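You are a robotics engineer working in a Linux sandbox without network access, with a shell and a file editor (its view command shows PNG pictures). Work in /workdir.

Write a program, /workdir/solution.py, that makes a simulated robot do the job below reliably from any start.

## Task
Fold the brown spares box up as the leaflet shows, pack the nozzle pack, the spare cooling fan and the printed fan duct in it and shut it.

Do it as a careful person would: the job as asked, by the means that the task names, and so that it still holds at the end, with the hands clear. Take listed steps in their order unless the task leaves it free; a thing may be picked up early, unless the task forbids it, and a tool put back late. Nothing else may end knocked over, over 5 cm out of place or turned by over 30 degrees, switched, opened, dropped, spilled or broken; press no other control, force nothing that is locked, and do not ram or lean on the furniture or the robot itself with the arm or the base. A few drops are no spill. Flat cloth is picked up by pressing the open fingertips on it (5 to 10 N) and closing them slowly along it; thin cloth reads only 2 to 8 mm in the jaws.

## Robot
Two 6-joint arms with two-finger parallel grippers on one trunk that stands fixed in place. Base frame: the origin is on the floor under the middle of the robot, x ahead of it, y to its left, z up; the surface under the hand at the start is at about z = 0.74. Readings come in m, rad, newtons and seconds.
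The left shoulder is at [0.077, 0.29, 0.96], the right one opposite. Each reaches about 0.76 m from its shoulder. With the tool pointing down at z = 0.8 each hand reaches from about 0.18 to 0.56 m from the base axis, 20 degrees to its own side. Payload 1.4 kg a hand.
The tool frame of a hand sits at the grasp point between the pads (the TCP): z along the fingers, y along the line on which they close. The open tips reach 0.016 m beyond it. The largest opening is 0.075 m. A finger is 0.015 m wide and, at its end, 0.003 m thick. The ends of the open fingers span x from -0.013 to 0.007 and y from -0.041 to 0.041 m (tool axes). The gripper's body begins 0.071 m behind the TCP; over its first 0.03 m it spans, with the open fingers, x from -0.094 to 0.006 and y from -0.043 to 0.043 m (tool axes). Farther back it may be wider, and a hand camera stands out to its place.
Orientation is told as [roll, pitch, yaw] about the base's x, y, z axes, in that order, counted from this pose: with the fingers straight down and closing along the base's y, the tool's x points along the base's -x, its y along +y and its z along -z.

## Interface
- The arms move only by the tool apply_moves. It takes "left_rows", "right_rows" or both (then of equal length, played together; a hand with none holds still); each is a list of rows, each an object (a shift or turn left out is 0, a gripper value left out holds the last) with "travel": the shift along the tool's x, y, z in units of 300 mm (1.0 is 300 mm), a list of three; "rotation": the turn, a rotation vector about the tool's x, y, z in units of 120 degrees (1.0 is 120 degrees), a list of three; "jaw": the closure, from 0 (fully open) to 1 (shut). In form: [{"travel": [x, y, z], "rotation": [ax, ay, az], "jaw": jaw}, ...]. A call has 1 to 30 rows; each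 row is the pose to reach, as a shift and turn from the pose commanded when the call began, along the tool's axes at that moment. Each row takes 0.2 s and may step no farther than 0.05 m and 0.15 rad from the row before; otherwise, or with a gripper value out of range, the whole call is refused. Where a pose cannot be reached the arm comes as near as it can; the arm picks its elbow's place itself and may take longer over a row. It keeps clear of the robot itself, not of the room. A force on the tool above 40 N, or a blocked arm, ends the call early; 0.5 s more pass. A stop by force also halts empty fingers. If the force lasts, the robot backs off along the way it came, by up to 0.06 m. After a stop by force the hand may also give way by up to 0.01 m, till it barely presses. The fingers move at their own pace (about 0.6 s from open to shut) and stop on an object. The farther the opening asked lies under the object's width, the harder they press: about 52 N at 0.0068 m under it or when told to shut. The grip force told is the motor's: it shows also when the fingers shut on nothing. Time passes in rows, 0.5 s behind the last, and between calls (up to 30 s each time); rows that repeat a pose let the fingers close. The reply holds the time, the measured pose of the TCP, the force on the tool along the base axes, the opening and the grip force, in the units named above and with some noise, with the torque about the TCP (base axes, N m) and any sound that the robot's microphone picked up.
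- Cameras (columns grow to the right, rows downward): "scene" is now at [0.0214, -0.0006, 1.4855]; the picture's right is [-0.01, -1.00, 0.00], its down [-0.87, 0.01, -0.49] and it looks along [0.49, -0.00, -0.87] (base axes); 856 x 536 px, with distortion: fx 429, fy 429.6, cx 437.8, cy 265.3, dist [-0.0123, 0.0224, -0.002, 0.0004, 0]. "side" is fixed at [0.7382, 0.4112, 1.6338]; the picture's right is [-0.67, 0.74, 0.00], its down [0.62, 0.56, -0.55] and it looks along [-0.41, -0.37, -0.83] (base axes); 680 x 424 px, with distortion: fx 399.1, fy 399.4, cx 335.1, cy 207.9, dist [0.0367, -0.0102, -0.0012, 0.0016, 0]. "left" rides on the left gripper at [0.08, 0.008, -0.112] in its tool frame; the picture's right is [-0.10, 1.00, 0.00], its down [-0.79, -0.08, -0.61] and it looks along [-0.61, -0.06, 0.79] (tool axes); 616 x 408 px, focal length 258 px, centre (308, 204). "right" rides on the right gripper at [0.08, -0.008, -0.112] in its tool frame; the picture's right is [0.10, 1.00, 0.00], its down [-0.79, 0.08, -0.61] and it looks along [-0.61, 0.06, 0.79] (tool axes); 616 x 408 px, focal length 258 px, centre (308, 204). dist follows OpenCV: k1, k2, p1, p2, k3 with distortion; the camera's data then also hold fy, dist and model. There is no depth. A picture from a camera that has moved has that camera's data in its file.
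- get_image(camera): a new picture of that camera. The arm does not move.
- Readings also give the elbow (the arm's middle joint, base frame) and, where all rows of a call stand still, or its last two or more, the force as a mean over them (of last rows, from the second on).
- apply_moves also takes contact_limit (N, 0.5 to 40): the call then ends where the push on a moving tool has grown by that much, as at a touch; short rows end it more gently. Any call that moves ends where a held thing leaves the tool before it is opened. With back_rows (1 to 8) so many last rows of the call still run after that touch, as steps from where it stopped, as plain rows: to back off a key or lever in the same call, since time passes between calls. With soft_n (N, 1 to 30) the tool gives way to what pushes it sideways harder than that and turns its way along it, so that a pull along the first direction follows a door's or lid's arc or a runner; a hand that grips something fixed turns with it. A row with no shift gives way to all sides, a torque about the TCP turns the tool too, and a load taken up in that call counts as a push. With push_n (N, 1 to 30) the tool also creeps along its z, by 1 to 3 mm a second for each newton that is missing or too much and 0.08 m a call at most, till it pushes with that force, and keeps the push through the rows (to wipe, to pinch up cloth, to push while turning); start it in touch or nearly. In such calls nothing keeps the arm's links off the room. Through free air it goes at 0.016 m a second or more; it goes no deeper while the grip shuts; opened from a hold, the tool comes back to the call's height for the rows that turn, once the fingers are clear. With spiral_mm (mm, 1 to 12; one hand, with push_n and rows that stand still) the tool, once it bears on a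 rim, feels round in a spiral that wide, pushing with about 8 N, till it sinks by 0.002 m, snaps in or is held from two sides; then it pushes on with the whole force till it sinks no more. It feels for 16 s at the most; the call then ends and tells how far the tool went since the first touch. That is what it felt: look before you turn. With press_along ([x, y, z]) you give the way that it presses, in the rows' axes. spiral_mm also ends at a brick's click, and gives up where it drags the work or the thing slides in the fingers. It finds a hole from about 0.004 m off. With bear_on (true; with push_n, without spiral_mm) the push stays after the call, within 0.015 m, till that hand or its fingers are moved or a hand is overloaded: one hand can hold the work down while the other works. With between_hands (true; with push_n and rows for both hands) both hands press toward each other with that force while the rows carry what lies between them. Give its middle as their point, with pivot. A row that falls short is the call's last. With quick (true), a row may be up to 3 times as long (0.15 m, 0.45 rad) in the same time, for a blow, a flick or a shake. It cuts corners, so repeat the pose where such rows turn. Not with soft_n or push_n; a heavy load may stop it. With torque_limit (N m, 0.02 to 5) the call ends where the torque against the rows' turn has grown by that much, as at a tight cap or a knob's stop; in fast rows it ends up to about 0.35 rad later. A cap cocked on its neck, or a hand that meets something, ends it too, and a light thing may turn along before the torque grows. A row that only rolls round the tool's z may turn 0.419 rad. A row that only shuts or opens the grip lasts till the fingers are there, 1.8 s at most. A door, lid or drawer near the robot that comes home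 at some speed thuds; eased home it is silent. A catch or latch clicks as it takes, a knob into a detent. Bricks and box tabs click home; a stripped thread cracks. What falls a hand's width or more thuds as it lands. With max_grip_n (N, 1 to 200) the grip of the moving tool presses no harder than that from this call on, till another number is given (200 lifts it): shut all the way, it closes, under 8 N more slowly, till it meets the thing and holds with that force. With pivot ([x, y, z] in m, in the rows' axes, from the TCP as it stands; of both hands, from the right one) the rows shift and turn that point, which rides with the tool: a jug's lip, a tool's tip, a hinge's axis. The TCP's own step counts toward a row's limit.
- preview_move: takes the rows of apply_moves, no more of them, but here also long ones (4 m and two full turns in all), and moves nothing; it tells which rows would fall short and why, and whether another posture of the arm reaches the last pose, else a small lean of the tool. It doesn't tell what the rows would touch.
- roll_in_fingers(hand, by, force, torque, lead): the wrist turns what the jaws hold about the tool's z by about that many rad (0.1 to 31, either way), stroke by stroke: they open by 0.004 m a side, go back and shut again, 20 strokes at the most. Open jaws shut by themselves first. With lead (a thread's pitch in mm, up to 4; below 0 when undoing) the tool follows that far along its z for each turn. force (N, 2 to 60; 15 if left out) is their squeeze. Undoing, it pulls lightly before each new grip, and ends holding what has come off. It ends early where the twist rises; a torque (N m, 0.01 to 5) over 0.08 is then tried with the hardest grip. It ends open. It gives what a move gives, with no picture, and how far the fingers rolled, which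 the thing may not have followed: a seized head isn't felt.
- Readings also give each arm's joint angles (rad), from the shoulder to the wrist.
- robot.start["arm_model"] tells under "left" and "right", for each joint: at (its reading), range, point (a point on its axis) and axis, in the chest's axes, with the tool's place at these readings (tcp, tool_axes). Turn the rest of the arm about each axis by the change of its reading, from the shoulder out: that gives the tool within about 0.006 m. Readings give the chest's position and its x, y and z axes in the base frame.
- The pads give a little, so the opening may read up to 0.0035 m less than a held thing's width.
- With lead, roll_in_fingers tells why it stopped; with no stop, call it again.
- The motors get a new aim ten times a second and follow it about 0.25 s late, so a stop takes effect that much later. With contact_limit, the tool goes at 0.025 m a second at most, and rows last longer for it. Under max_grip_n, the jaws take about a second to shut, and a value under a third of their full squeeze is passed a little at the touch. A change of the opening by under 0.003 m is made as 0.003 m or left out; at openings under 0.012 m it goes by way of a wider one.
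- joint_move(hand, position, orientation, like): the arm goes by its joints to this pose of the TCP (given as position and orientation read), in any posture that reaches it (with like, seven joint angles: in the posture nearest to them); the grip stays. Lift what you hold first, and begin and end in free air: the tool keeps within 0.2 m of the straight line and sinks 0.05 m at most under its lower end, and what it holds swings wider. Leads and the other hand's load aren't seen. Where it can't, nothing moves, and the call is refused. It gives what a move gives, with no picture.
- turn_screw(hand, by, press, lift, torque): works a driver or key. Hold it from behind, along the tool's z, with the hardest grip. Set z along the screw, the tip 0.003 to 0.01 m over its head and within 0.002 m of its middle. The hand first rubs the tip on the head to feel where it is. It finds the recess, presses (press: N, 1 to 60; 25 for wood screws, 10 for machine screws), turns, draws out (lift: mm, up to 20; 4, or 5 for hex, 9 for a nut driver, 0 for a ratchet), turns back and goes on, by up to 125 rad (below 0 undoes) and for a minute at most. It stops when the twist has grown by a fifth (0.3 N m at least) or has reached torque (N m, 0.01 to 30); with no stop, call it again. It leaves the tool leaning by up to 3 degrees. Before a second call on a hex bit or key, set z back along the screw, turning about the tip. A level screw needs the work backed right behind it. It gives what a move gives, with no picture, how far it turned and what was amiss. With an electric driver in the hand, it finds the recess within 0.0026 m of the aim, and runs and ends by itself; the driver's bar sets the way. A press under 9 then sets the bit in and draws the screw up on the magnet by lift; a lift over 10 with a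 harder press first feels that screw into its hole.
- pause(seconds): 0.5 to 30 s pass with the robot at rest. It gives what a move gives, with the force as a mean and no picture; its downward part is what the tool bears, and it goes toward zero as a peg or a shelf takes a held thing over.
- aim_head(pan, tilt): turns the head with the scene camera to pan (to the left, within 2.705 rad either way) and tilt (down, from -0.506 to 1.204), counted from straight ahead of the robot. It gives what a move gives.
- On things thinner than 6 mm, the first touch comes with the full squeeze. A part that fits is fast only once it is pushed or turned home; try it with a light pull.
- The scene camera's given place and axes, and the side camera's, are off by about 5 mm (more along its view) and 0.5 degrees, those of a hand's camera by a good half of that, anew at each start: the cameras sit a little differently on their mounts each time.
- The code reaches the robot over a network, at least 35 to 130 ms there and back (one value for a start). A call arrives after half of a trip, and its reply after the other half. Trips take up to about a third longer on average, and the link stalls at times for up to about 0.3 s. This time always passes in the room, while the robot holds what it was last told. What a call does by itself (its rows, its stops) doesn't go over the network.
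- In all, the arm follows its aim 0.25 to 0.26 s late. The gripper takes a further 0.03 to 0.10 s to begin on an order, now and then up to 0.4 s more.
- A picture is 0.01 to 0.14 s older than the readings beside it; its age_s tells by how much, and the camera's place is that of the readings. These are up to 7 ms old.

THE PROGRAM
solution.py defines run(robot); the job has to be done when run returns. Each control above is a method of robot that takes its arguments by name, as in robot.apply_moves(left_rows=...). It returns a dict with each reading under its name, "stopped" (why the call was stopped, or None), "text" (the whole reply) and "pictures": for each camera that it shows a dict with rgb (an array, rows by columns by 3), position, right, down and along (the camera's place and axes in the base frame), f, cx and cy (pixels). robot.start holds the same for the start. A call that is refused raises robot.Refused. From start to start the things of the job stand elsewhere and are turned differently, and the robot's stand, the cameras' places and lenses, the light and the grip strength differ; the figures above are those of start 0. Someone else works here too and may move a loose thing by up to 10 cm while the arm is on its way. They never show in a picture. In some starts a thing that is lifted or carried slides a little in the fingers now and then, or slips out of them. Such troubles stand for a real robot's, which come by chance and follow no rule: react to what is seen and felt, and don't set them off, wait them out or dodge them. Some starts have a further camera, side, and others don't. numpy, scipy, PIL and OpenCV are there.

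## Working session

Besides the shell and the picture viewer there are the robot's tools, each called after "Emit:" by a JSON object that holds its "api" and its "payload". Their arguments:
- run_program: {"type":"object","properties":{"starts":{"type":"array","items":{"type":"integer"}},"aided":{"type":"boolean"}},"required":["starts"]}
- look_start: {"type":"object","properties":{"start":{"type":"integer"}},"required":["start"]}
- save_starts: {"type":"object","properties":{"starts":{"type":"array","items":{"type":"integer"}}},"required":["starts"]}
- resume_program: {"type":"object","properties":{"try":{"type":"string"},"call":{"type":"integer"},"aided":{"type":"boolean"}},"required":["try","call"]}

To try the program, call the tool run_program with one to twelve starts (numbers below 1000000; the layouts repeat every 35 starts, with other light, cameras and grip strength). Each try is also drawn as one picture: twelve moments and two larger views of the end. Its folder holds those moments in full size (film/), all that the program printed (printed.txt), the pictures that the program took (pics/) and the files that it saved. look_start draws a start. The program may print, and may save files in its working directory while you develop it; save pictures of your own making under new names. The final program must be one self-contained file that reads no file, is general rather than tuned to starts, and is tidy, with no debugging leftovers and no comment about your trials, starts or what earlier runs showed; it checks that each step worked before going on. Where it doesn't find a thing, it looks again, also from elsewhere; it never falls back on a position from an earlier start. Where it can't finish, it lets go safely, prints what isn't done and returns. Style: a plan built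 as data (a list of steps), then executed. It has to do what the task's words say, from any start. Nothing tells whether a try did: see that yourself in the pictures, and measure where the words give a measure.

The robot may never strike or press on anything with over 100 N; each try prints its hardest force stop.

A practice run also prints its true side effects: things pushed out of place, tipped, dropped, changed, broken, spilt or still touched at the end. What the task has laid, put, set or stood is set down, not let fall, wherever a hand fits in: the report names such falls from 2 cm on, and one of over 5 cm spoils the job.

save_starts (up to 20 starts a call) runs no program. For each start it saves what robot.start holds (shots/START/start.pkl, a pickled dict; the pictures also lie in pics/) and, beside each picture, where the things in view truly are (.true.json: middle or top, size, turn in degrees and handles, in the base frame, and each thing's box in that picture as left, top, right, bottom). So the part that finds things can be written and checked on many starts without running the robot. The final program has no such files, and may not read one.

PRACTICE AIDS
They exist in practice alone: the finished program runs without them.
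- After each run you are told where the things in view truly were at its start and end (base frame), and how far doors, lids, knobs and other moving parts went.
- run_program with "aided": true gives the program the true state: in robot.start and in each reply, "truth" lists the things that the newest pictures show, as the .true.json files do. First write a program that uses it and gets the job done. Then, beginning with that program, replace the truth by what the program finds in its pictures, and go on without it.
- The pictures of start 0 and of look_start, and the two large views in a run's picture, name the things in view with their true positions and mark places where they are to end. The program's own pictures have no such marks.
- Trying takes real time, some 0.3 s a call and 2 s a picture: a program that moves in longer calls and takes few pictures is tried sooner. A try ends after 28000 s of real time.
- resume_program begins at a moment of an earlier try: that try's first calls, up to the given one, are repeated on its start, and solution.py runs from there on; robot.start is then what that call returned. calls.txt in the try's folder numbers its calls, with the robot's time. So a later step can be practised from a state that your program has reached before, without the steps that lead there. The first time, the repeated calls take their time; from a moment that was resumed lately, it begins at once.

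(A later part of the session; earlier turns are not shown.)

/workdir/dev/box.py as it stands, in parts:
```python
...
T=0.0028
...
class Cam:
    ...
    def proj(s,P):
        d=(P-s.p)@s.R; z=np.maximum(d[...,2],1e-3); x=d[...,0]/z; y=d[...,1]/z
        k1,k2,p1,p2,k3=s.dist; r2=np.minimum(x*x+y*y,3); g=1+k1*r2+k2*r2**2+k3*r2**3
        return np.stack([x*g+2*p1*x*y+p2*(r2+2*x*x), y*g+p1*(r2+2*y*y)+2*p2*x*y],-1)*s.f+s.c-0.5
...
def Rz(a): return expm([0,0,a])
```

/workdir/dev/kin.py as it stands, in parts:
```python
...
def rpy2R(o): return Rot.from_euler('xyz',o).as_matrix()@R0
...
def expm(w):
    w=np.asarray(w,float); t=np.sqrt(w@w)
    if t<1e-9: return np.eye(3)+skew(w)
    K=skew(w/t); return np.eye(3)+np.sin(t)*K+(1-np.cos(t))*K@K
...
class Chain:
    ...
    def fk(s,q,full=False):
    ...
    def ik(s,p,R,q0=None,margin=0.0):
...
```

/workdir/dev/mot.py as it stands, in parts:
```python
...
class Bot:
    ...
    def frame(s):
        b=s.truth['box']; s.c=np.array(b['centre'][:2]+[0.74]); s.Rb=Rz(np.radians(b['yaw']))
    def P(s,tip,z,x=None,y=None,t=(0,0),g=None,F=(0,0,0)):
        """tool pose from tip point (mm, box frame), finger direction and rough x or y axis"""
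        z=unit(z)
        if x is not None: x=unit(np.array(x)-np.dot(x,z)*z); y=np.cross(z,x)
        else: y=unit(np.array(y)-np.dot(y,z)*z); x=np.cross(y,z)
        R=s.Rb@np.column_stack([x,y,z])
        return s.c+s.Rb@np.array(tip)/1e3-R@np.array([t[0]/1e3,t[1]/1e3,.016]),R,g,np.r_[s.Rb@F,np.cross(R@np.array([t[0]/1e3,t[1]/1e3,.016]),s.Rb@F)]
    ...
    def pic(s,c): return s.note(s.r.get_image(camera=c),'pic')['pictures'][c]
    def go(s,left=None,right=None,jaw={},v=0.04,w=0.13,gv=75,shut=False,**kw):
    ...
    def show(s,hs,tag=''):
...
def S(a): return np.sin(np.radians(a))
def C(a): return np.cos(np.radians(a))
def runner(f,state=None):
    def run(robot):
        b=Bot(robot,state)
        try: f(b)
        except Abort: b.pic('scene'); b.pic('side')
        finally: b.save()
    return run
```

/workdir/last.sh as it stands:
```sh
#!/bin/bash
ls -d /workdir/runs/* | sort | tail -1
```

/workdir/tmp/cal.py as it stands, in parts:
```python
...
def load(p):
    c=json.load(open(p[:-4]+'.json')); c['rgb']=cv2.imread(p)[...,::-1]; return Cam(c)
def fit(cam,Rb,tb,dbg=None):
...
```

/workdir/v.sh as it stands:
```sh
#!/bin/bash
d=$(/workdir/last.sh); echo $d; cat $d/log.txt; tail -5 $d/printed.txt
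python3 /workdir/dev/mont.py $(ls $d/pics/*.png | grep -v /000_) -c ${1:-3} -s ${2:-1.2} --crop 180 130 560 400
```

Emit:
{"api": "run_program", "payload": {"starts": [0], "aided": true}}

```text
start 0: the program ran to its end; ended at 36 s after 24 calls; force stops 0; side effects: none; picture: runs/017_start0/film.png
truly, at the start (base frame, m): brown spares box middle [0.389, 0.134, 0.741], turned -5.0 degrees; nozzle pack middle [0.34, -0.228, 0.758], turned 111.0 degrees; brown spares box inside top [0.389, 0.136, 0.743], turned -5.0 degrees; spare cooling fan middle [0.499, -0.167, 0.759], turned 111.0 degrees; printed fan duct middle [0.42, -0.198, 0.759], turned 111.0 degrees; spares order board middle [0.424, -0.196, 0.744], turned 111.0 degrees; brown spares box left side middle [0.278, 0.144, 0.741], turned to -0.0 degrees (shut 90.0, open 0.0); brown spares box left front ear middle [0.27, 0.049, 0.741], turned to -0.0 degrees (shut 90.0, open 0.0); brown spares box left back ear middle [0.286, 0.237, 0.741], turned to 0.0 degrees (shut 90.0, open 0.0); brown spares box front wall middle [0.381, 0.041, 0.741], turned to -0.0 degrees (shut 90.0, open 0.0); brown spares box back wall middle [0.397, 0.228, 0.741], turned to -0.0 degrees (shut 90.0, open 0.0); brown spares box inner wall middle [0.376, -0.014, 0.741], turned to 0.0 degrees (shut 90.0, open 0.0); brown spares box wall top middle [0.379, 0.013, 0.741], turned to -0.0 degrees (shut 90.0, open 0.0); brown spares box left lid wing middle [0.305, 0.327, 0.741], turned to 0.0 degrees (shut 90.0, open 0.0); brown spares box right side middle [0.5, 0.125, 0.741], turned to -0.0 degrees (shut 90.0, open 0.0); brown spares box lid middle [0.404, 0.316, 0.741], turned to -0.0 degrees (shut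 90.0, open 0.0)
truly, at the end (base frame, m): brown spares box middle [0.387, 0.138, 0.742], turned -4.0 degrees; nozzle pack middle [0.34, -0.228, 0.758], turned 111.0 degrees; brown spares box inside top [0.387, 0.14, 0.743], turned -4.0 degrees; spare cooling fan middle [0.499, -0.167, 0.759], turned 111.0 degrees; printed fan duct middle [0.42, -0.198, 0.759], turned 111.0 degrees; brown spares box lid flap middle [0.404, 0.404, 0.742], turned to 0.0 degrees (shut 90.0, open 0.0); brown spares box lid middle [0.398, 0.32, 0.742], turned to 0.0 degrees (shut 90.0, open 0.0); brown spares box right lid wing middle [0.499, 0.317, 0.742], turned to 0.1 degrees (shut 90.0, open 0.0); brown spares box left lid wing middle [0.298, 0.33, 0.742], turned to 0.1 degrees (shut 90.0, open 0.0); brown spares box back wall middle [0.393, 0.232, 0.742], turned to -0.0 degrees (shut 90.0, open 0.0); brown spares box right back ear middle [0.503, 0.224, 0.742], turned to 0.0 degrees (shut 90.0, open 0.0); brown spares box left back ear middle [0.282, 0.239, 0.742], turned to 0.0 degrees (shut 90.0, open 0.0); brown spares box right side middle [0.498, 0.131, 0.742], turned to 0.0 degrees (shut 90.0, open 0.0); spares order board middle [0.424, -0.196, 0.744], turned 111.0 degrees; brown spares box left side middle [0.276, 0.146, 0.742], turned to 0.0 degrees (shut 90.0, open 0.0); brown spares box inner wall middle [0.377, -0.01, 0.742], turned to 0.0 degrees (shut 90.0, open 0.0)
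truly, parts that move: brown spares box left side turns from 90 (shut) to 0 (open) degrees: -0 at the start, -0 to -0 on the way, 0 at the end; brown spares box left front ear turns from 90 (shut) to 0 (open) degrees: -0 at the start, -0 to -0 on the way, -0 at the end; brown spares box left back ear turns from 90 (shut) to 0 (open) degrees: 0 at the start, 0 to 0 on the way, 0 at the end; brown spares box front wall turns from 90 (shut) to 0 (open) degrees: -0 at the start, -0 to -0 on the way, -0 at the end; brown spares box back wall turns from 90 (shut) to 0 (open) degrees: -0 at the start, -0 to -0 on the way, -0 at the end; brown spares box inner wall turns from 90 (shut) to 0 (open) degrees: 0 at the start, 0 to 0 on the way, 0 at the end; brown spares box wall top turns from 90 (shut) to 0 (open) degrees: -0 at the start, -0 to -0 on the way, -0 at the end; brown spares box left lid wing turns from 90 (shut) to 0 (open) degrees: 0 at the start, 0 to 0.1 on the way, 0.1 at the end
```

```bash
cd /workdir; ./v.sh 3 1
```

```text
/workdir/runs/017_start0
  3  l:-2,254,16.2 e 1,1,2 F 2,-1,2 g75/0 dR 0.4,-0.4,0.1 | box 0,0,1 y-5 t0 
  4  l:-2,257,-1.5 e 1,3,3 F -2,-4,15 g74/0 dR 2.5,0.2,-0.0 | box 0,0,2 y-5 t0 
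  5 grip l:-1,257,-1.5 e 2,6,2 F 4,0,14 g59/6 dR 2.0,-0.2,0.0 | box 0,0,2 y-5 t0 
  6 grip l:-2,247,-0.9 e 1,-4,-0 F 2,1,14 g35/0 dR -0.9,-0.3,0.3 | box 1,3,2 y-5 t0 
  7 up l:-1,236,0.8 e 2,-10,-9 F -2,-3,11 g5/0 dR -2.7,-0.7,0.3 | box 0,8,2 y-5 t0 
  8 up l:0,231,0.4 e 3,-8,-15 F -3,2,10 g0/16 dR -3.1,-1.5,0.8 | box 1,10,2 y-5 t0 
  9 up l:-1,227,-1.0 e 2,-1,-17 F -1,5,10 g0/16 dR -2.6,-2.5,1.6 | box 1,10,2 y-5 t0 
 11 rel l:-6,244,34.6 e -3,5,5 F 2,-2,-0 g75/0 dR 2.6,1.2,-0.3 | box -1,2,2 y-4 t0 
 12  l:-4,254,61.1 e -1,-0,1 F -6,-1,0 g75/0 dR 0.4,-0.2,-0.0 | box -2,1,2 y-4 t0 
 13  l:-4,254,61.1 e -1,-0,1 F -6,-1,0 g75/0 dR 0.4,-0.2,-0.0 | box -2,1,2 y-4 t0 
 14  l:-3,254,16.1 e -0,0,2 F -6,-3,2 g75/0 dR 0.5,-0.1,0.2 | box -2,1,2 y-4 t0 
 15  l:-2,257,-1.6 e 1,3,3 F 2,-3,17 g74/0 dR 2.2,-0.0,0.2 | box -2,1,2 y-4 t0 
 16 grip l:-2,257,-2.3 e 1,5,1 F 1,-1,14 g63/6 dR 2.0,-0.1,0.2 | box -2,1,2 y-4 t0 
 17 grip l:-1,246,-1.1 e 2,-5,-1 F 4,0,15 g38/0 dR -1.2,-0.5,0.1 | box -1,4,2 y-4 t0 
 18 up l:-1,235,1.8 e 2,-12,-8 F 2,-1,10 g11/0 dR -2.9,-0.9,0.4 | box -1,8,2 y-4 t0 
 19 up l:-1,231,0.1 e 2,-8,-15 F -3,1,11 g0/11 dR -3.5,-1.8,0.9 | box -1,12,2 y-4 t0 
 20 up l:-1,226,-1.2 e 2,-2,-18 F -1,4,10 g0/12 dR -2.7,-2.5,1.4 | box -1,12,2 y-4 t0 
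 22 rel l:-5,245,34.7 e -2,6,5 F 3,-1,-1 g75/0 dR 2.9,0.7,-0.6 | box -3,6,2 y-4 t0 
 23  l:-3,254,61.4 e -0,0,1 F -7,-3,0 g75/0 dR 0.5,-0.4,0.1 | box -2,4,2 y-4 t0 
 24  l:-3,254,61.4 e -0,0,1 F -7,-3,0 g75/0 dR 0.5,-0.4,0.1 | box -2,4,2 y-4 t0 
```

```bash
cd /workdir; cat > solution.py <<'EOF'
import sys; sys.path.insert(0,'/workdir/dev')
from mot import *
def f(b):
    b.frame(); P=b.P
    Z=np.array([0,0,1.])
    def mk(c,u,xl):
        c=np.array(c+(0,),float); u=np.array(u+(0,),float); xl=np.array(xl,float)
        def Q(d,z,lean,g,F=0):
            zd=u*S(lean)-Z*C(lean); s=-np.sign(np.cross(zd,xl)@u)
            return P(c-u*d+Z*z,zd,xl,t=(-3,s*g/2),g=g,F=(0,0,-F))
        return Q
    name,L='flap',40; Q=mk((0,246.2),(0,1),(-1,0,0)); a0=0
    b.go(left=Q(28,100,0,75),right=P((0,-250,250),(0,S(20),-C(20)),(-1,0,0)));b.pic('left')
    for rep in range(2):
        d=30
        b.go(left=Q(d,15,-2,75)); b.show('l'); b.pic('left')
        b.go(left=[Q(d,-3,-2,75),Q(d,-3,-2,75),Q(d,-3,-5,75,17)],v=.005); b.show('l'); b.pic('left')
        def arc(a,sq=3,l0=-3):
            dd=d-sq
            ex=L*C(a); ez=L*S(a); e0=L*S(a0)
            ph=np.degrees(np.arctan2(ez,dd+ex)-np.arcsin(e0/np.hypot(dd+ex,ez)))
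            g=(dd+ex)*C(ph)+ez*S(ph)
            return Q(dd,-3,ph+l0,g,17),ph
        b.go(left=arc(a0)[0],gv=4); b.show('l','grip'); b.pic('left')
        for k in (0,20,40,60,80):
            b.go(left=[arc(a0+k+a,3+(k+a)/12)[0] for a in range(5,21,5)]); b.show('l','up'); b.pic('left')
        b.go(left=Q(d,0,arc(a0+90)[1],75),gv=10,v=.01); b.show('l','rel')
        b.go(left=Q(d,60,0,75)); b.show('l'); b.pic('left'); b.show('l')
        a0=b.truth[name]['now']
        if a0>30 or a0<1: break
run=runner(f)
EOF
```

```text
(no output)
```

Emit:
{"api": "run_program", "payload": {"starts": [0], "aided": true}}

```text
start 0: the program ran to its end; ended at 20 s after 21 calls; force stops 0; side effects: none; picture: runs/018_start0/film.png
truly, at the start (base frame, m): brown spares box middle [0.389, 0.134, 0.741], turned -5.0 degrees; nozzle pack middle [0.34, -0.228, 0.758], turned 111.0 degrees; brown spares box inside top [0.389, 0.136, 0.743], turned -5.0 degrees; spare cooling fan middle [0.499, -0.167, 0.759], turned 111.0 degrees; printed fan duct middle [0.42, -0.198, 0.759], turned 111.0 degrees; spares order board middle [0.424, -0.196, 0.744], turned 111.0 degrees; brown spares box left side middle [0.278, 0.144, 0.741], turned to -0.0 degrees (shut 90.0, open 0.0); brown spares box left front ear middle [0.27, 0.049, 0.741], turned to -0.0 degrees (shut 90.0, open 0.0); brown spares box left back ear middle [0.286, 0.237, 0.741], turned to 0.0 degrees (shut 90.0, open 0.0); brown spares box front wall middle [0.381, 0.041, 0.741], turned to -0.0 degrees (shut 90.0, open 0.0); brown spares box back wall middle [0.397, 0.228, 0.741], turned to -0.0 degrees (shut 90.0, open 0.0); brown spares box inner wall middle [0.376, -0.014, 0.741],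 turned to 0.0 degrees (shut 90.0, open 0.0); brown spares box wall top middle [0.379, 0.013, 0.741], turned to -0.0 degrees (shut 90.0, open 0.0); brown spares box left lid wing middle [0.305, 0.327, 0.741], turned to 0.0 degrees (shut 90.0, open 0.0); brown spares box right side middle [0.5, 0.125, 0.741], turned to -0.0 degrees (shut 90.0, open 0.0); brown spares box lid middle [0.404, 0.316, 0.741], turned to -0.0 degrees (shut 90.0, open 0.0)
truly, at the end (base frame, m): brown spares box middle [0.389, 0.135, 0.742], turned -5.0 degrees; nozzle pack middle [0.34, -0.228, 0.758], turned 111.0 degrees; brown spares box inside top [0.389, 0.137, 0.743], turned -5.0 degrees; spare cooling fan middle [0.499, -0.167, 0.759], turned 111.0 degrees; printed fan duct middle [0.42, -0.198, 0.759], turned 111.0 degrees; brown spares box lid flap middle [0.41, 0.4, 0.742], turned to 0.1 degrees (shut 90.0, open 0.0); brown spares box lid middle [0.404, 0.317, 0.741], turned to 0.0 degrees (shut 90.0, open 0.0); brown spares box right lid wing middle [0.504, 0.311, 0.742], turned to 0.0 degrees (shut 90.0, open 0.0); brown spares box left lid wing middle [0.304, 0.328, 0.742], turned to 0.0 degrees (shut 90.0, open 0.0); brown spares box back wall middle [0.396, 0.228, 0.742], turned to -0.0 degrees (shut 90.0, open 0.0); brown spares box right back ear middle [0.507, 0.219, 0.742], turned to -0.0 degrees (shut 90.0, open 0.0); brown spares box left back ear middle [0.286, 0.237, 0.742], turned to 0.0 degrees (shut 90.0, open 0.0); brown spares box right side middle [0.5, 0.126, 0.742], turned to 0.0 degrees (shut 90.0, open 0.0); spares order board middle [0.424, -0.196, 0.744], turned 111.0 degrees; brown spares box left side middle [0.278, 0.144, 0.742], turned to 0.0 degrees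 (shut 90.0, open 0.0); brown spares box inner wall middle [0.377, -0.014, 0.742], turned to 0.0 degrees (shut 90.0, open 0.0)
truly, parts that move: brown spares box left side turns from 90 (shut) to 0 (open) degrees: -0 at the start, -0 to -0 on the way, 0 at the end; brown spares box left front ear turns from 90 (shut) to 0 (open) degrees: -0 at the start, -0 to -0 on the way, -0 at the end; brown spares box left back ear turns from 90 (shut) to 0 (open) degrees: 0 at the start, 0 to 0 on the way, 0 at the end; brown spares box front wall turns from 90 (shut) to 0 (open) degrees: -0 at the start, -0 to -0 on the way, -0 at the end; brown spares box back wall turns from 90 (shut) to 0 (open) degrees: -0 at the start, -0 to -0 on the way, -0 at the end; brown spares box inner wall turns from 90 (shut) to 0 (open) degrees: 0 at the start, 0 to 0 on the way, 0 at the end; brown spares box wall top turns from 90 (shut) to 0 (open) degrees: -0 at the start, -0 to -0 on the way, -0 at the end; brown spares box left lid wing turns from 90 (shut) to 0 (open) degrees: 0 at the start, 0 to 0 on the way, 0 at the end
```

```bash
cd /workdir; ./v.sh 3 1
```

```text
/workdir/runs/018_start0
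  3  l:-2,254,16.2 e 1,1,2 F 2,-1,2 g75/0 dR 0.4,-0.4,0.1 | box 0,0,1 y-5 t0 
  5  l:-2,257,-0.6 e 1,4,6 F -2,-6,20 g74/0 dR 3.5,0.4,0.1 | box 0,0,2 y-5 t0 
  7 grip l:-3,259,-1.5 e 0,6,3 F 3,-2,16 g67/0 dR 3.3,0.6,-0.0 | box 0,0,2 y-5 t0 
  9 up l:-2,255,3.3 e 1,2,1 F 2,1,18 g64/0 dR -0.3,-0.6,0.4 | box 0,0,2 y-5 t0 
 11 up l:-1,249,9.7 e 2,-2,1 F 2,1,16 g60/0 dR -1.4,-0.4,0.4 | box 0,0,2 y-5 t0 
 13 up l:-1,241,14.7 e 2,-5,1 F -4,-0,19 g56/0 dR -1.9,-0.6,0.1 | box -0,1,2 y-5 t0 
 15 up l:-1,233,16.1 e 2,-8,0 F -2,-2,19 g47/0 dR -2.3,-0.3,-0.4 | box -0,1,2 y-5 t0 
 17 up l:-1,224,16.7 e 2,-10,0 F -4,-2,22 g42/0 dR -2.0,-0.3,-0.3 | box -0,1,2 y-5 t0 
 19 rel l:-5,239,36.4 e -2,2,5 F 5,-2,-2 g74/0 dR 2.1,1.1,-0.5 | box -0,2,2 y-5 t0 
 20  l:-3,254,61.6 e 0,0,2 F -5,-2,1 g75/0 dR 0.5,-0.5,0.1 | box -0,1,2 y-5 t0 
 21  l:-3,254,61.6 e 0,0,2 F -5,-2,1 g75/0 dR 0.5,-0.5,0.1 | box -0,1,2 y-5 t0 
```

```bash
cd /workdir; d=runs/018_start0/pics; ls $d; python3 dev/mont.py $(ls $d/*left.png | sed -n 3,8p) -c 2 -s 1.6 --crop 150 150 560 400
```

```text
000_left.json
000_left.png
000_right.json
000_right.png
000_scene.json
000_scene.png
000_side.json
000_side.png
002_left.json
002_left.png
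004_left.json
004_left.png
007_left.json
007_left.png
009_left.json
009_left.png
011_left.json
011_left.png
013_left.json
013_left.png
016_left.json
016_left.png
018_left.json
018_left.png
020_left.json
020_left.png
024_left.json
024_left.png
```

View /workdir/tmp/a.png

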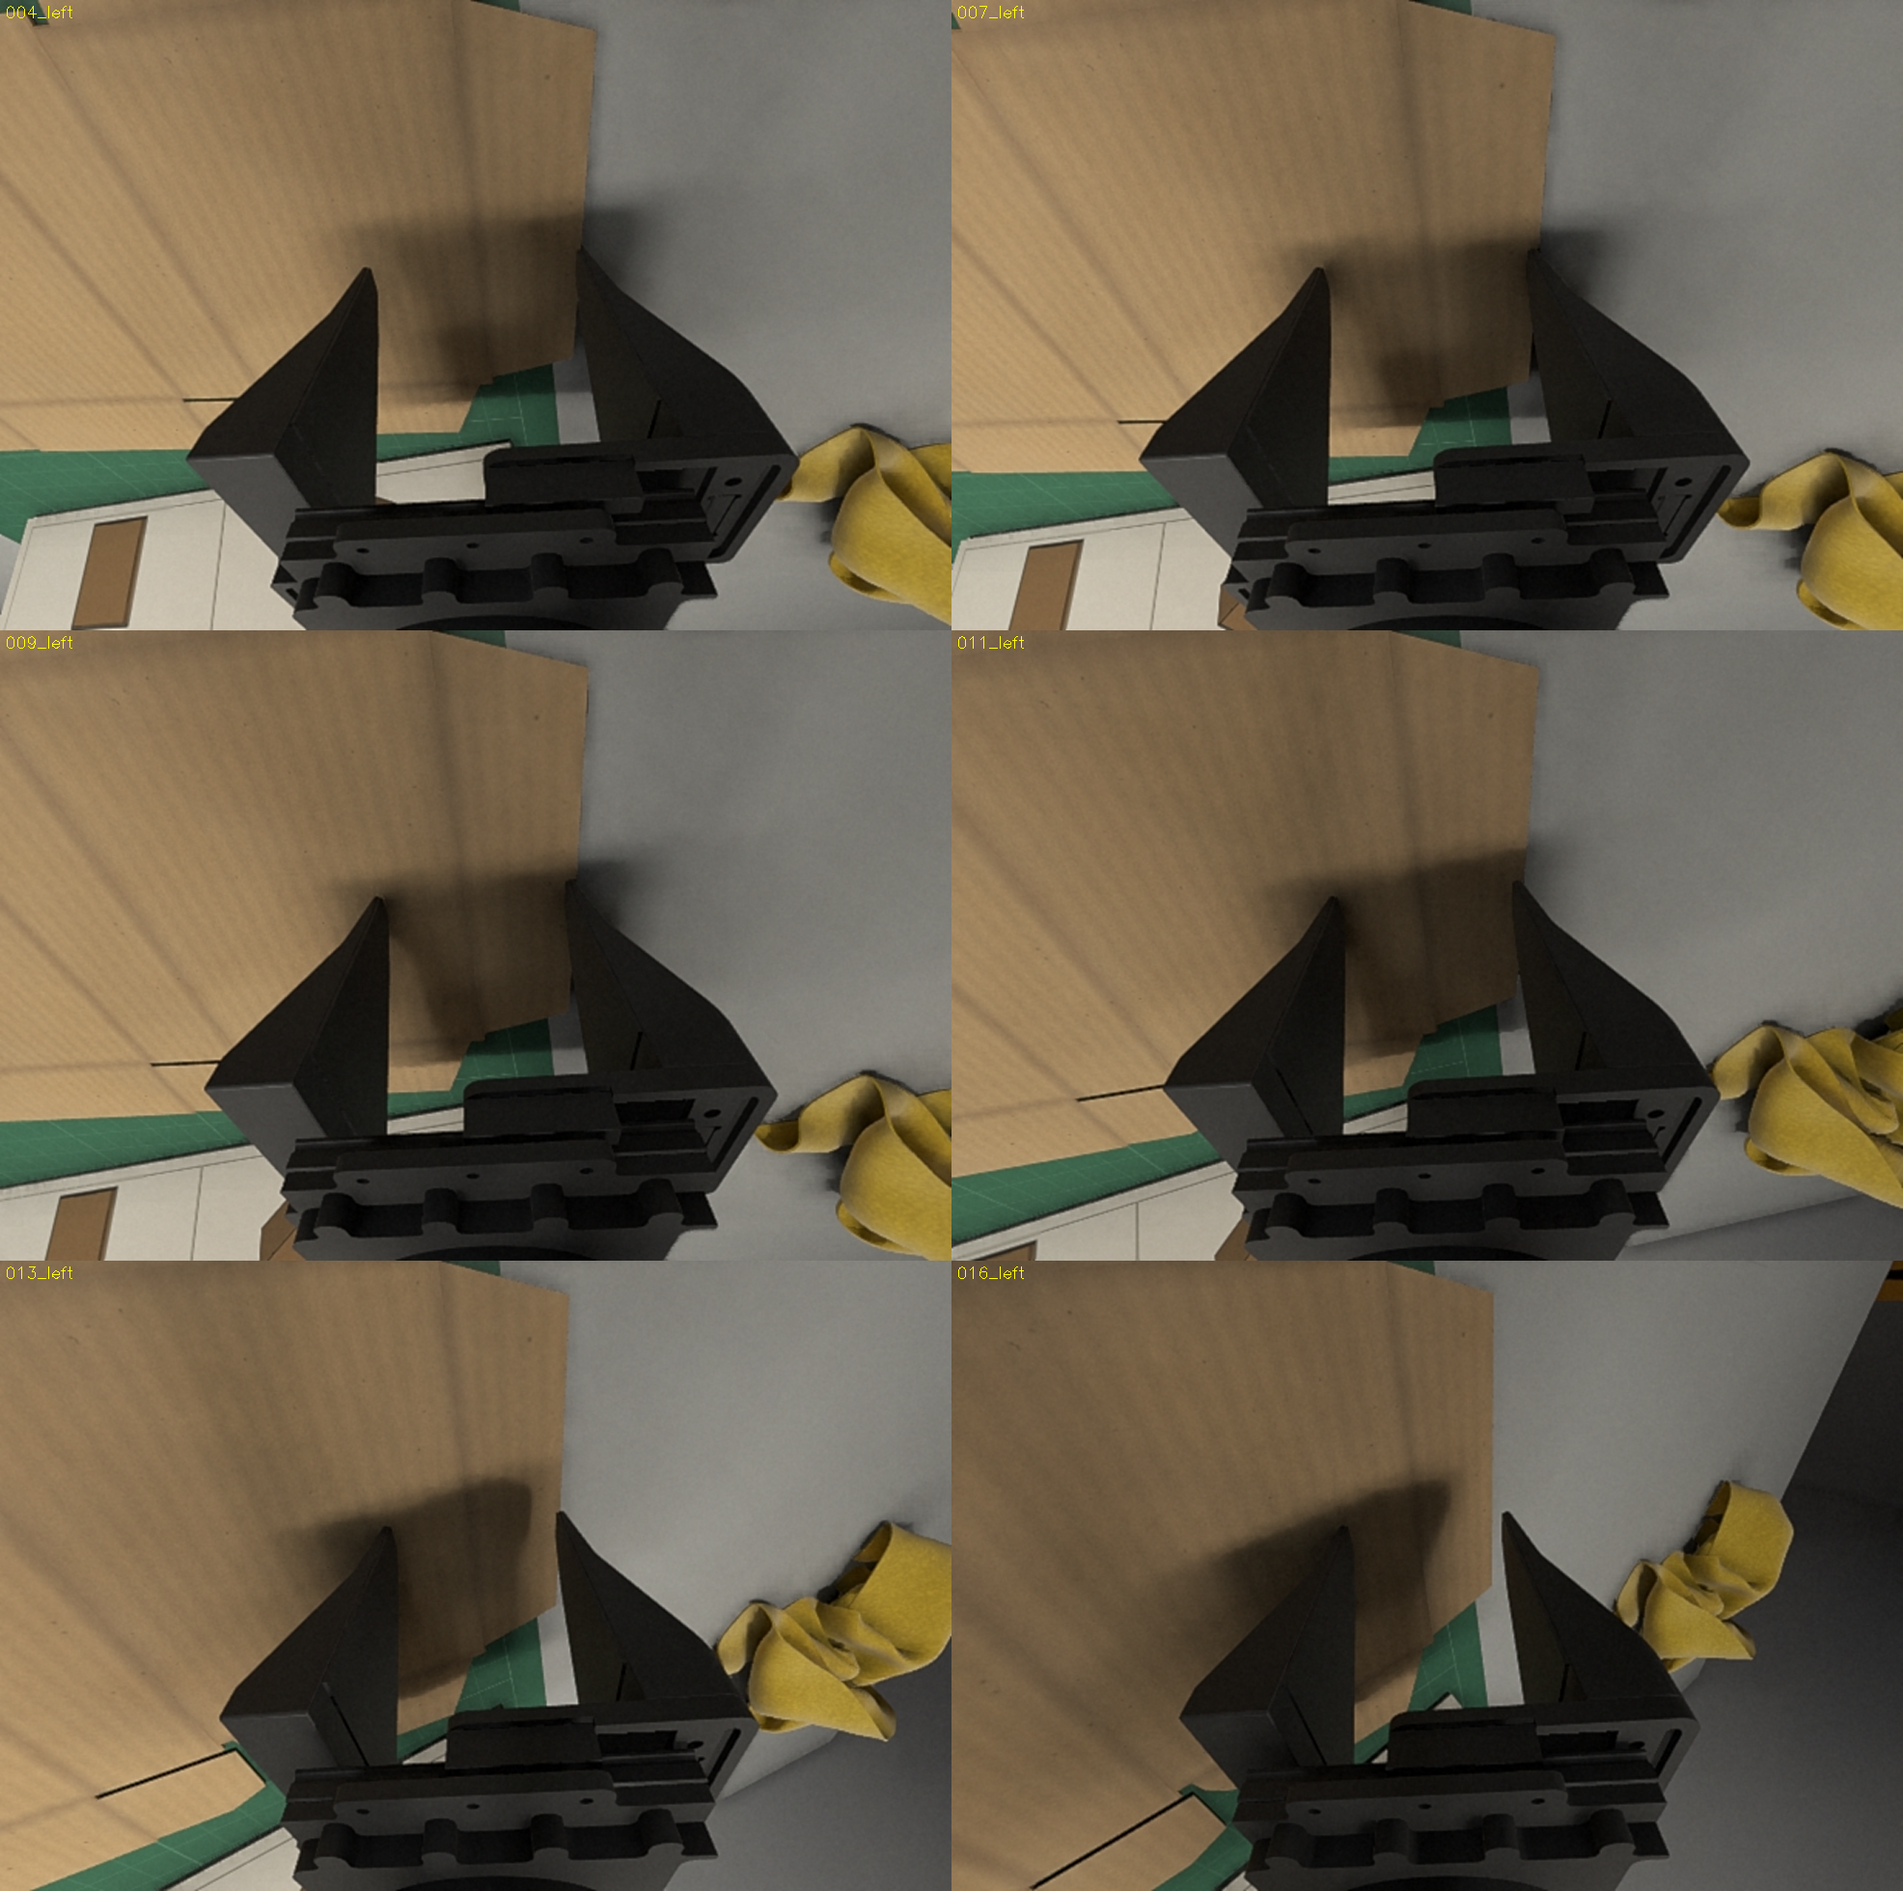

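```bash
cd /workdir; cat > tmp/chk.py <<'EOF'
import sys; sys.path.insert(0,'tmp'); sys.path.insert(0,'dev')
from cal import *
run=sys.argv[1]
log=pickle.load(open(run+'/log.pkl','rb'))
files=sorted(f for f in glob.glob(run+'/pics/*.png') if not f.split('/')[-1].startswith('000'))
pics=[log[i-1] for i,l in enumerate(log) if l[0]=='pic']
out=[]
for f,l in list(zip(files,pics))[:5]:
    h='left'
    b=l[4]['truth']['box']; c=np.array(b['centre']); c[2]=.74+T/2; a=np.radians(-4.9)
    cam=load(f); x,n,e,R0_,p0=fit(cam,Rz(a),c)
    p=np.array(l[1][h+'_position']); R=rpy2R(l[1][h+'_orientation']); g=l[1]['left_finger_gap']
    tips=np.array([p+R@[xx,s*g/2,.016] for s in(-1,1) for xx in(-.007,.007)])
    tt=cam.p+(tips-p0)@expm(x[3:]).T
    print(f[-13:],n,round(e,2),np.round(((tt-c)@Rz(a))*1e3+[0,0,1.4],1).tolist(),g)
    im=cv2.resize(cam.rgb[...,::-1],None,fx=5,fy=5,interpolation=cv2.INTER_CUBIC); im=(255*(im/255.)**.6).astype(np.uint8)
    for u in cam.proj(tt): cv2.circle(im,tuple(((u+.5)*5-.5).round().astype(int).tolist()),3,(0,0,255),-1)
    for u in cam.proj((S_P+[0,0,T/2])@Rz(a).T+c): cv2.circle(im,tuple(((u+.5)*5-.5).clip(-99,9999).round().astype(int).tolist()),2,(255,0,0),-1)
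    out.append(im[1100:1550,1300:2200])
cv2.imwrite('tmp/a.png',np.vstack(out[1:4]))
EOF
python3 tmp/chk.py runs/018_start0
```

```text
/002_left.png 135 0.21 [[7.9, 209.9, 100.4], [-6.1, 209.9, 100.4], [7.9, 284.9, 99.0], [-6.1, 284.9, 99.1]] 0.075
/004_left.png 77 0.13 [[12.3, 208.4, 19.2], [-1.7, 208.4, 19.2], [12.7, 283.3, 15.2], [-1.3, 283.3, 15.2]] 0.075
/007_left.png 71 0.19 [[11.7, 208.9, 4.9], [-2.3, 209.0, 5.1], [12.1, 283.2, 0.9], [-1.9, 283.3, 1.1]] 0.0744
/009_left.png 70 0.14 [[11.6, 214.3, 4.2], [-2.4, 214.1, 4.7], [10.4, 281.1, 3.9], [-3.6, 280.9, 4.3]] 0.0668
/011_left.png 65 0.19 [[11.6, 213.9, 3.3], [-2.4, 213.4, 3.4], [9.6, 276.8, 12.7], [-4.4, 276.3, 12.8]] 0.0636
```

View /workdir/tmp/a.png

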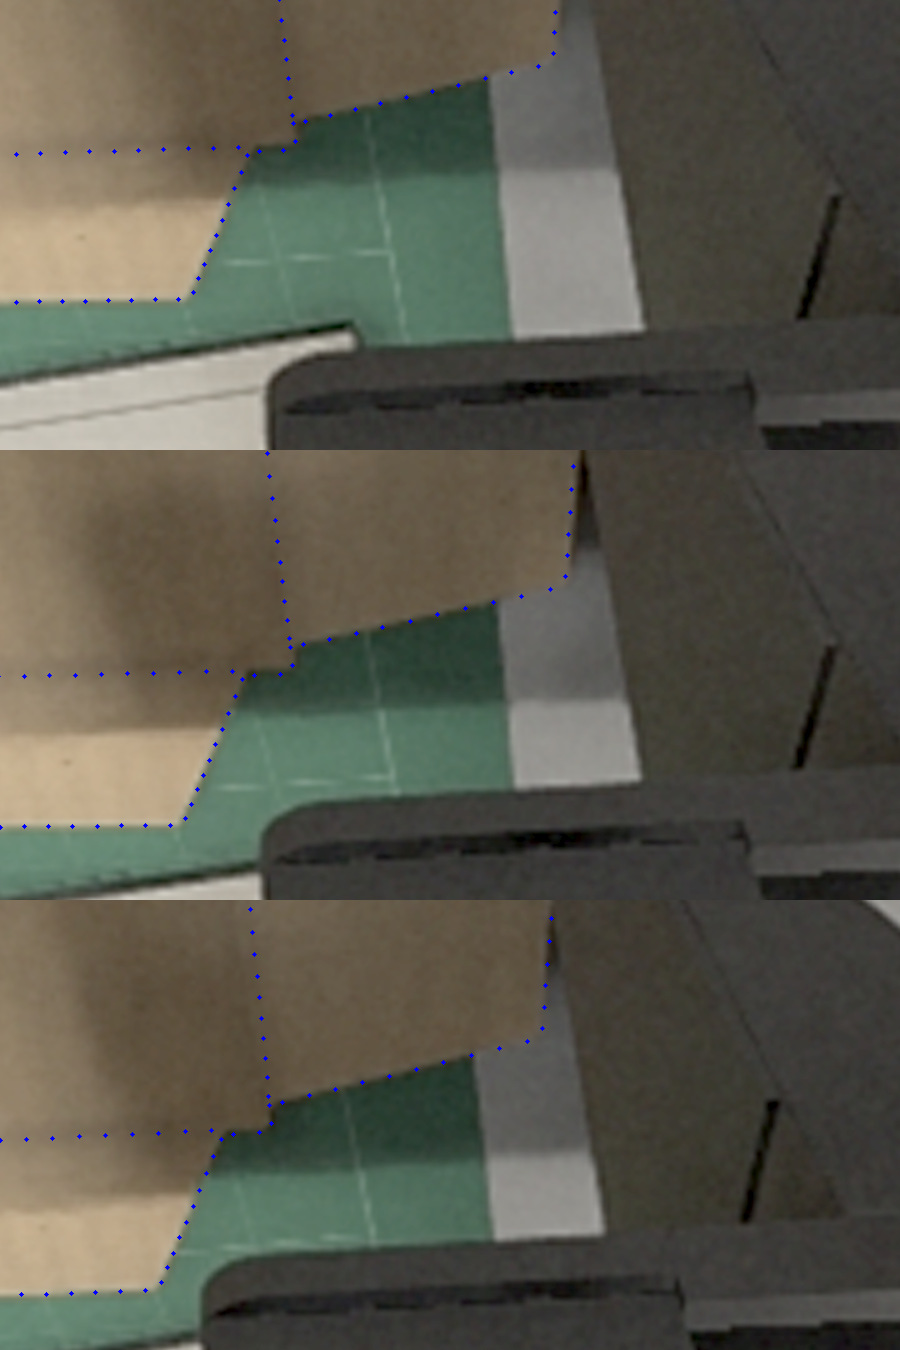

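```bash
cd /workdir
sed -i 's/out.append(im\[1100:1550,1300:2200\])/out.append(im[1100:1550,1300:2200] if 0 else im[900:1300,1100:2100])/; s/out\[1:4\]/out[0:3]/' tmp/chk.py; python3 tmp/chk.py runs/018_start0 >/dev/null
```

```text
(no output)
```

View /workdir/tmp/a.png

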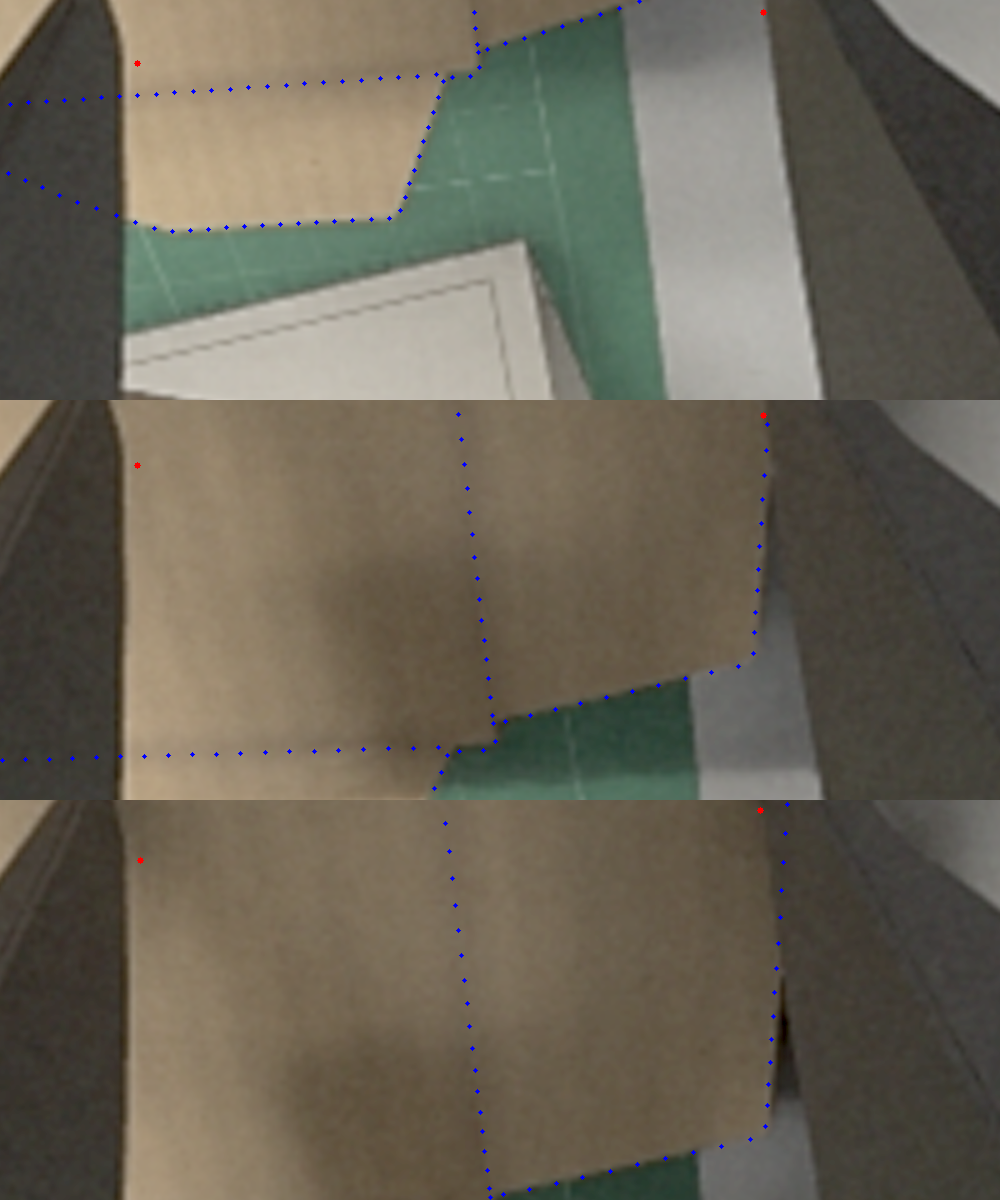

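```bash
cd /workdir; sed -i 's/im\[900:1300,1100:2100\]/im[750:1150,1050:2150]/; s/out\[0:3\]/out[0:2]/' tmp/chk.py; python3 tmp/chk.py runs/018_start0 >/dev/null
```

```text
(no output)
```

View /workdir/tmp/a.png

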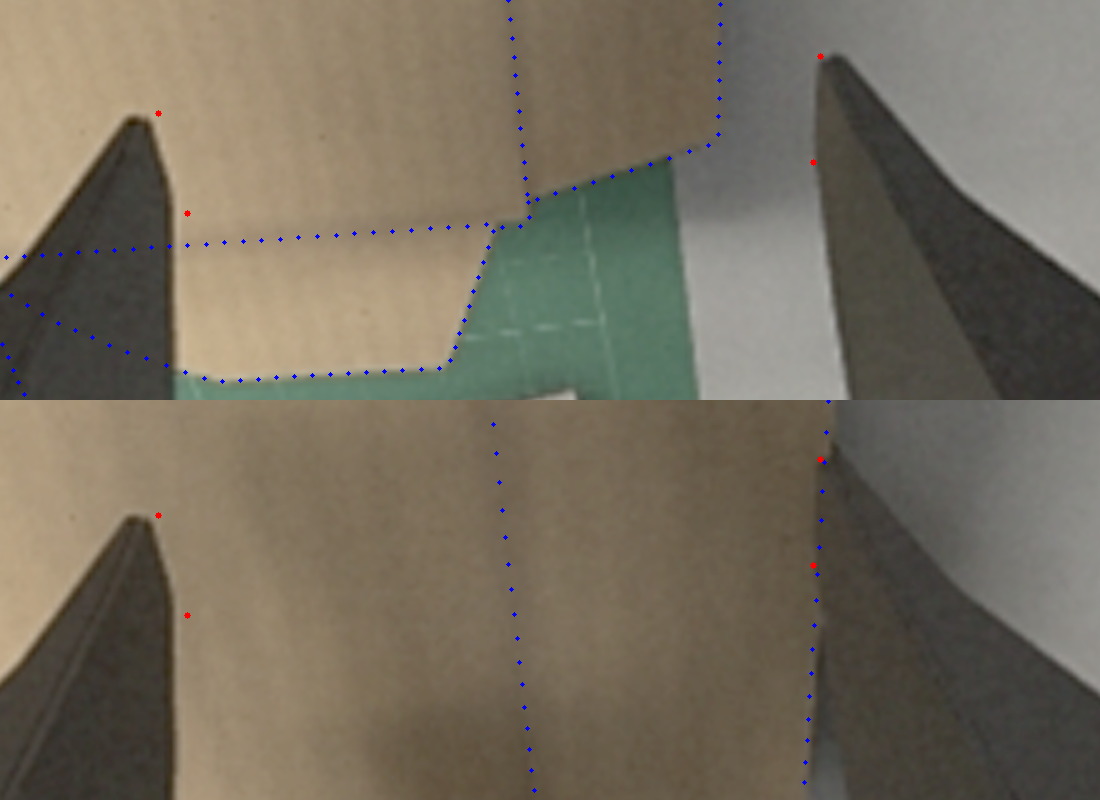

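```bash
cd /workdir; cat > solution.py <<'EOF'
import sys; sys.path.insert(0,'/workdir/dev')
from mot import *
def f(b):
    b.frame(); rng=np.random.default_rng(1)
    b.ch={h:Chain(b.r.start['arm_model'][h],(0,-.0001,.9601)) for h in H}
    def pose(p,o,g=75): return np.array(p,float),rpy2R(np.radians(o)),g,np.zeros(6)
    park={'left':pose((.3,.45,1.0),(0,-10,20)),'right':pose((.3,-.45,1.0),(0,-10,-20))}
    b.go(**park); b.pic('scene')
    for h,sg in (('left',1),('right',-1)):
        n=0
        while n<26:
            if h=='left': p=b.c+b.Rb@[rng.uniform(-.11,.13),rng.uniform(-.13,.27),rng.uniform(.06,.15)]
            else: p=b.c+b.Rb@[rng.uniform(-.11,.13),rng.uniform(-.24,.03),rng.uniform(.06,.15)]
            az=np.degrees(np.arctan2(p[1]-sg*.3,p[0]-.06))
            R=Rz(np.radians(az))@rpy2R(np.radians([rng.uniform(-40,40),rng.uniform(-40,10),0]))@Rz(np.radians(rng.uniform(-90,90)))
            q,e=b.ch[h].ik(p,R,b.qc[h],.15)
            cam=p+R@[.08,0,-.112]
            if e>1e-3 or min(cam[0],(p-R[:,2]*.2)[0],p[0])<.24 or cam[2]<.82: continue
            v=R@[-.61,0,.79]; hit=b.Rb.T@(cam+v*(.74-cam[2])/v[2]-b.c)
            if v[2]>-.4 or abs(hit[0])>.16 or not -.2<hit[1]<.27: continue
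            n+=1
            try:
                b.go(**{h:(p,R,[75,75,50,25,0][n%5],np.zeros(6))}); b.pic(h)
                if n%6==0:
                    for d in (1,-1):
                        b.go(**{h:[(*b.ch[h].fk(q+d*.08),None,np.zeros(6)),(p,R,None,np.zeros(6))]}); b.pic(h)
            except Abort: pass
        b.go(**{h:park[h]})
run=runner(f)
EOF
python3 - <<'EOF'
import json
for s in range(35):
    t=json.load(open(f'/workdir/shots/{s}/pics/000_scene.true.json'))
    t=t if isinstance(t,list) else t.get('things',t)
    d={x['name']:x for x in t}
    b=d['brown spares box']; o=d.get('spares order board'); l=d.get('box leaflet')
    print(s,b['centre'][:2],b['yaw'],o and (o['centre'][:2],o['yaw']),l and (l['centre'][:2],l['yaw']))
EOF
```

```text
0 [0.389, 0.134] -5.0 ([0.424, -0.196], 111.0) None
1 [0.401, 0.177] 36.0 ([0.544, -0.199], 83.0) None
2 [0.508, 0.158] 13.0 None None
3 [0.449, 0.172] 13.0 ([0.487, -0.19], 97.0) None
4 [0.504, 0.226] 3.0 None None
5 [0.444, 0.228] 25.0 None None
6 [0.509, 0.134] 7.0 None None
7 [0.405, 0.113] -5.0 None None
8 [0.391, 0.208] 19.0 None None
9 [0.515, 0.249] 9.0 ([0.506, -0.08], 121.0) None
10 [0.447, 0.241] 3.0 ([0.379, -0.148], 1.0) None
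11 [0.388, 0.117] 13.0 None None
12 [0.452, 0.287] 16.0 None None
13 [0.393, 0.241] -25.0 None None
14 [0.494, 0.179] -2.0 None None
15 [0.494, 0.175] -11.0 None None
16 [0.437, 0.344] 22.0 None None
17 [0.494, 0.134] 25.0 ([0.466, -0.249], 25.0) None
18 [0.442, 0.288] 171.0 ([0.425, -0.099], -94.0) None
19 [0.53, 0.062] 38.0 ([0.518, -0.252], -73.0) None
20 [0.383, 0.153] 21.0 None None
21 [0.391, 0.098] -22.0 ([0.553, -0.26], 69.0) None
22 [0.457, 0.184] 11.0 None None
23 [0.432, 0.263] -28.0 ([0.493, -0.097], -45.0) None
24 [0.508, 0.24] -16.0 ([0.521, -0.157], 14.0) None
25 [0.459, 0.149] 28.0 None None
26 [0.466, 0.157] 19.0 ([0.469, -0.2], -63.0) None
27 [0.46, 0.197] 7.0 None None
28 [0.435, 0.151] 26.0 None None
29 [0.464, 0.156] -14.0 None None
30 [0.406, 0.064] -8.0 ([0.473, -0.294], -38.0) None
31 [0.395, 0.177] 17.0 None None
32 [0.419, 0.044] -4.0 ([0.437, -0.3], -169.0) None
33 [0.479, 0.245] 24.0 None None
34 [0.385, 0.283] -163.0 None None
```

Emit:
{"api": "run_program", "payload": {"starts": [30], "aided": true}}

```text
start 30: the program crashed; ended at 67 s after 48 calls; force stops 0; side effects: none; picture: runs/019_start30/film.png
truly, at the start (base frame, m): brown spares box middle [0.406, 0.064, 0.741], turned -8.0 degrees; nozzle pack middle [0.528, -0.223, 0.758], turned -38.0 degrees; brown spares box inside top [0.406, 0.066, 0.743], turned -8.0 degrees; spare cooling fan middle [0.424, -0.357, 0.759], turned -38.0 degrees; printed fan duct middle [0.476, -0.29, 0.759], turned -38.0 degrees; brown spares box left front ear middle [0.283, -0.014, 0.741], turned to -0.0 degrees (shut 90.0, open 0.0); brown spares box left side middle [0.295, 0.08, 0.741], turned to -0.0 degrees (shut 90.0, open 0.0); brown spares box front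 wall middle [0.393, -0.029, 0.741], turned to -0.0 degrees (shut 90.0, open 0.0); brown spares box wall top middle [0.389, -0.056, 0.741], turned to -0.0 degrees (shut 90.0, open 0.0); brown spares box left back ear middle [0.308, 0.172, 0.741], turned to 0.0 degrees (shut 90.0, open 0.0); brown spares box inner wall middle [0.385, -0.083, 0.741], turned to 0.0 degrees (shut 90.0, open 0.0); brown spares box back wall middle [0.418, 0.157, 0.741], turned to -0.0 degrees (shut 90.0, open 0.0); brown spares box left lid wing middle [0.332, 0.262, 0.741], turned to 0.0 degrees (shut 90.0, open 0.0); brown spares box right front ear middle [0.503, -0.045, 0.741], turned to -0.0 degrees (shut 90.0, open 0.0); brown spares box right side middle [0.516, 0.049, 0.741], turned to -0.0 degrees (shut 90.0, open 0.0); spares order board middle [0.473, -0.294, 0.744], turned -38.0 degrees
truly, at the end (base frame, m): brown spares box middle [0.406, 0.064, 0.742], turned -8.0 degrees; nozzle pack middle [0.528, -0.223, 0.758], turned -38.0 degrees; brown spares box inside top [0.406, 0.066, 0.743], turned -8.0 degrees; spare cooling fan middle [0.424, -0.357, 0.759], turned -38.0 degrees; printed fan duct middle [0.476, -0.29, 0.759], turned -38.0 degrees; brown spares box front wall middle [0.393, -0.029, 0.741], turned to 0.0 degrees (shut 90.0, open 0.0); brown spares box right side middle [0.516, 0.049, 0.742], turned to 0.0 degrees (shut 90.0, open 0.0); brown spares box right front ear middle [0.503, -0.045, 0.742], turned to 0.0 degrees (shut 90.0, open 0.0); brown spares box wall top middle [0.389, -0.056, 0.741], turned to -0.0 degrees (shut 90.0, open 0.0); brown spares box inner wall middle [0.385, -0.083, 0.741], turned to -0.0 degrees (shut 90.0, open 0.0); brown spares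 box back wall middle [0.419, 0.157, 0.742], turned to -0.0 degrees (shut 90.0, open 0.0); brown spares box right back ear middle [0.529, 0.142, 0.742], turned to 0.0 degrees (shut 90.0, open 0.0); brown spares box left side middle [0.296, 0.08, 0.742], turned to 0.0 degrees (shut 90.0, open 0.0); brown spares box left front ear middle [0.283, -0.014, 0.742], turned to 0.0 degrees (shut 90.0, open 0.0); brown spares box left back ear middle [0.309, 0.172, 0.742], turned to 0.0 degrees (shut 90.0, open 0.0); brown spares box lid middle [0.431, 0.245, 0.741], turned to 0.0 degrees (shut 90.0, open 0.0)
truly, parts that move: brown spares box left front ear turns from 90 (shut) to 0 (open) degrees: -0 at the start, -0 to -0 on the way, 0 at the end; brown spares box left side turns from 90 (shut) to 0 (open) degrees: -0 at the start, -0 to -0 on the way, 0 at the end; brown spares box front wall turns from 90 (shut) to 0 (open) degrees: -0 at the start, -0 to -0 on the way, 0 at the end; brown spares box wall top turns from 90 (shut) to 0 (open) degrees: -0 at the start, -0 to -0 on the way, -0 at the end; brown spares box left back ear turns from 90 (shut) to 0 (open) degrees: 0 at the start, 0 to 0 on the way, 0 at the end; brown spares box inner wall turns from 90 (shut) to 0 (open) degrees: 0 at the start, 0 to 0 on the way, -0 at the end; brown spares box back wall turns from 90 (shut) to 0 (open) degrees: -0 at the start, -0 to -0 on the way, -0 at the end; brown spares box left lid wing turns from 90 (shut) to 0 (open) degrees: 0 at the start, 0 to 0 on the way, 0 at the end
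Traceback (most recent call last):
  File "/workdir/dev/mot.py", line 101, in run
    try: f(b)
         ~^^^
  File "solution.py", line 23, in f
    b.go(**{h:(p,R,[75,75,50,25,0][n%5],np.zeros(6))}); b.pic(h)
    ~~~~^^^^^^^^^^^^^^^^^^^^^^^^^^^^^^^^^^^^^^^^^^^^^^
  File "/workdir/dev/mot.py", line 76, in go
    r=s.r.apply_moves(**args,**kw)
Refused: row 10 steps farther than a row can; nothing moved
```

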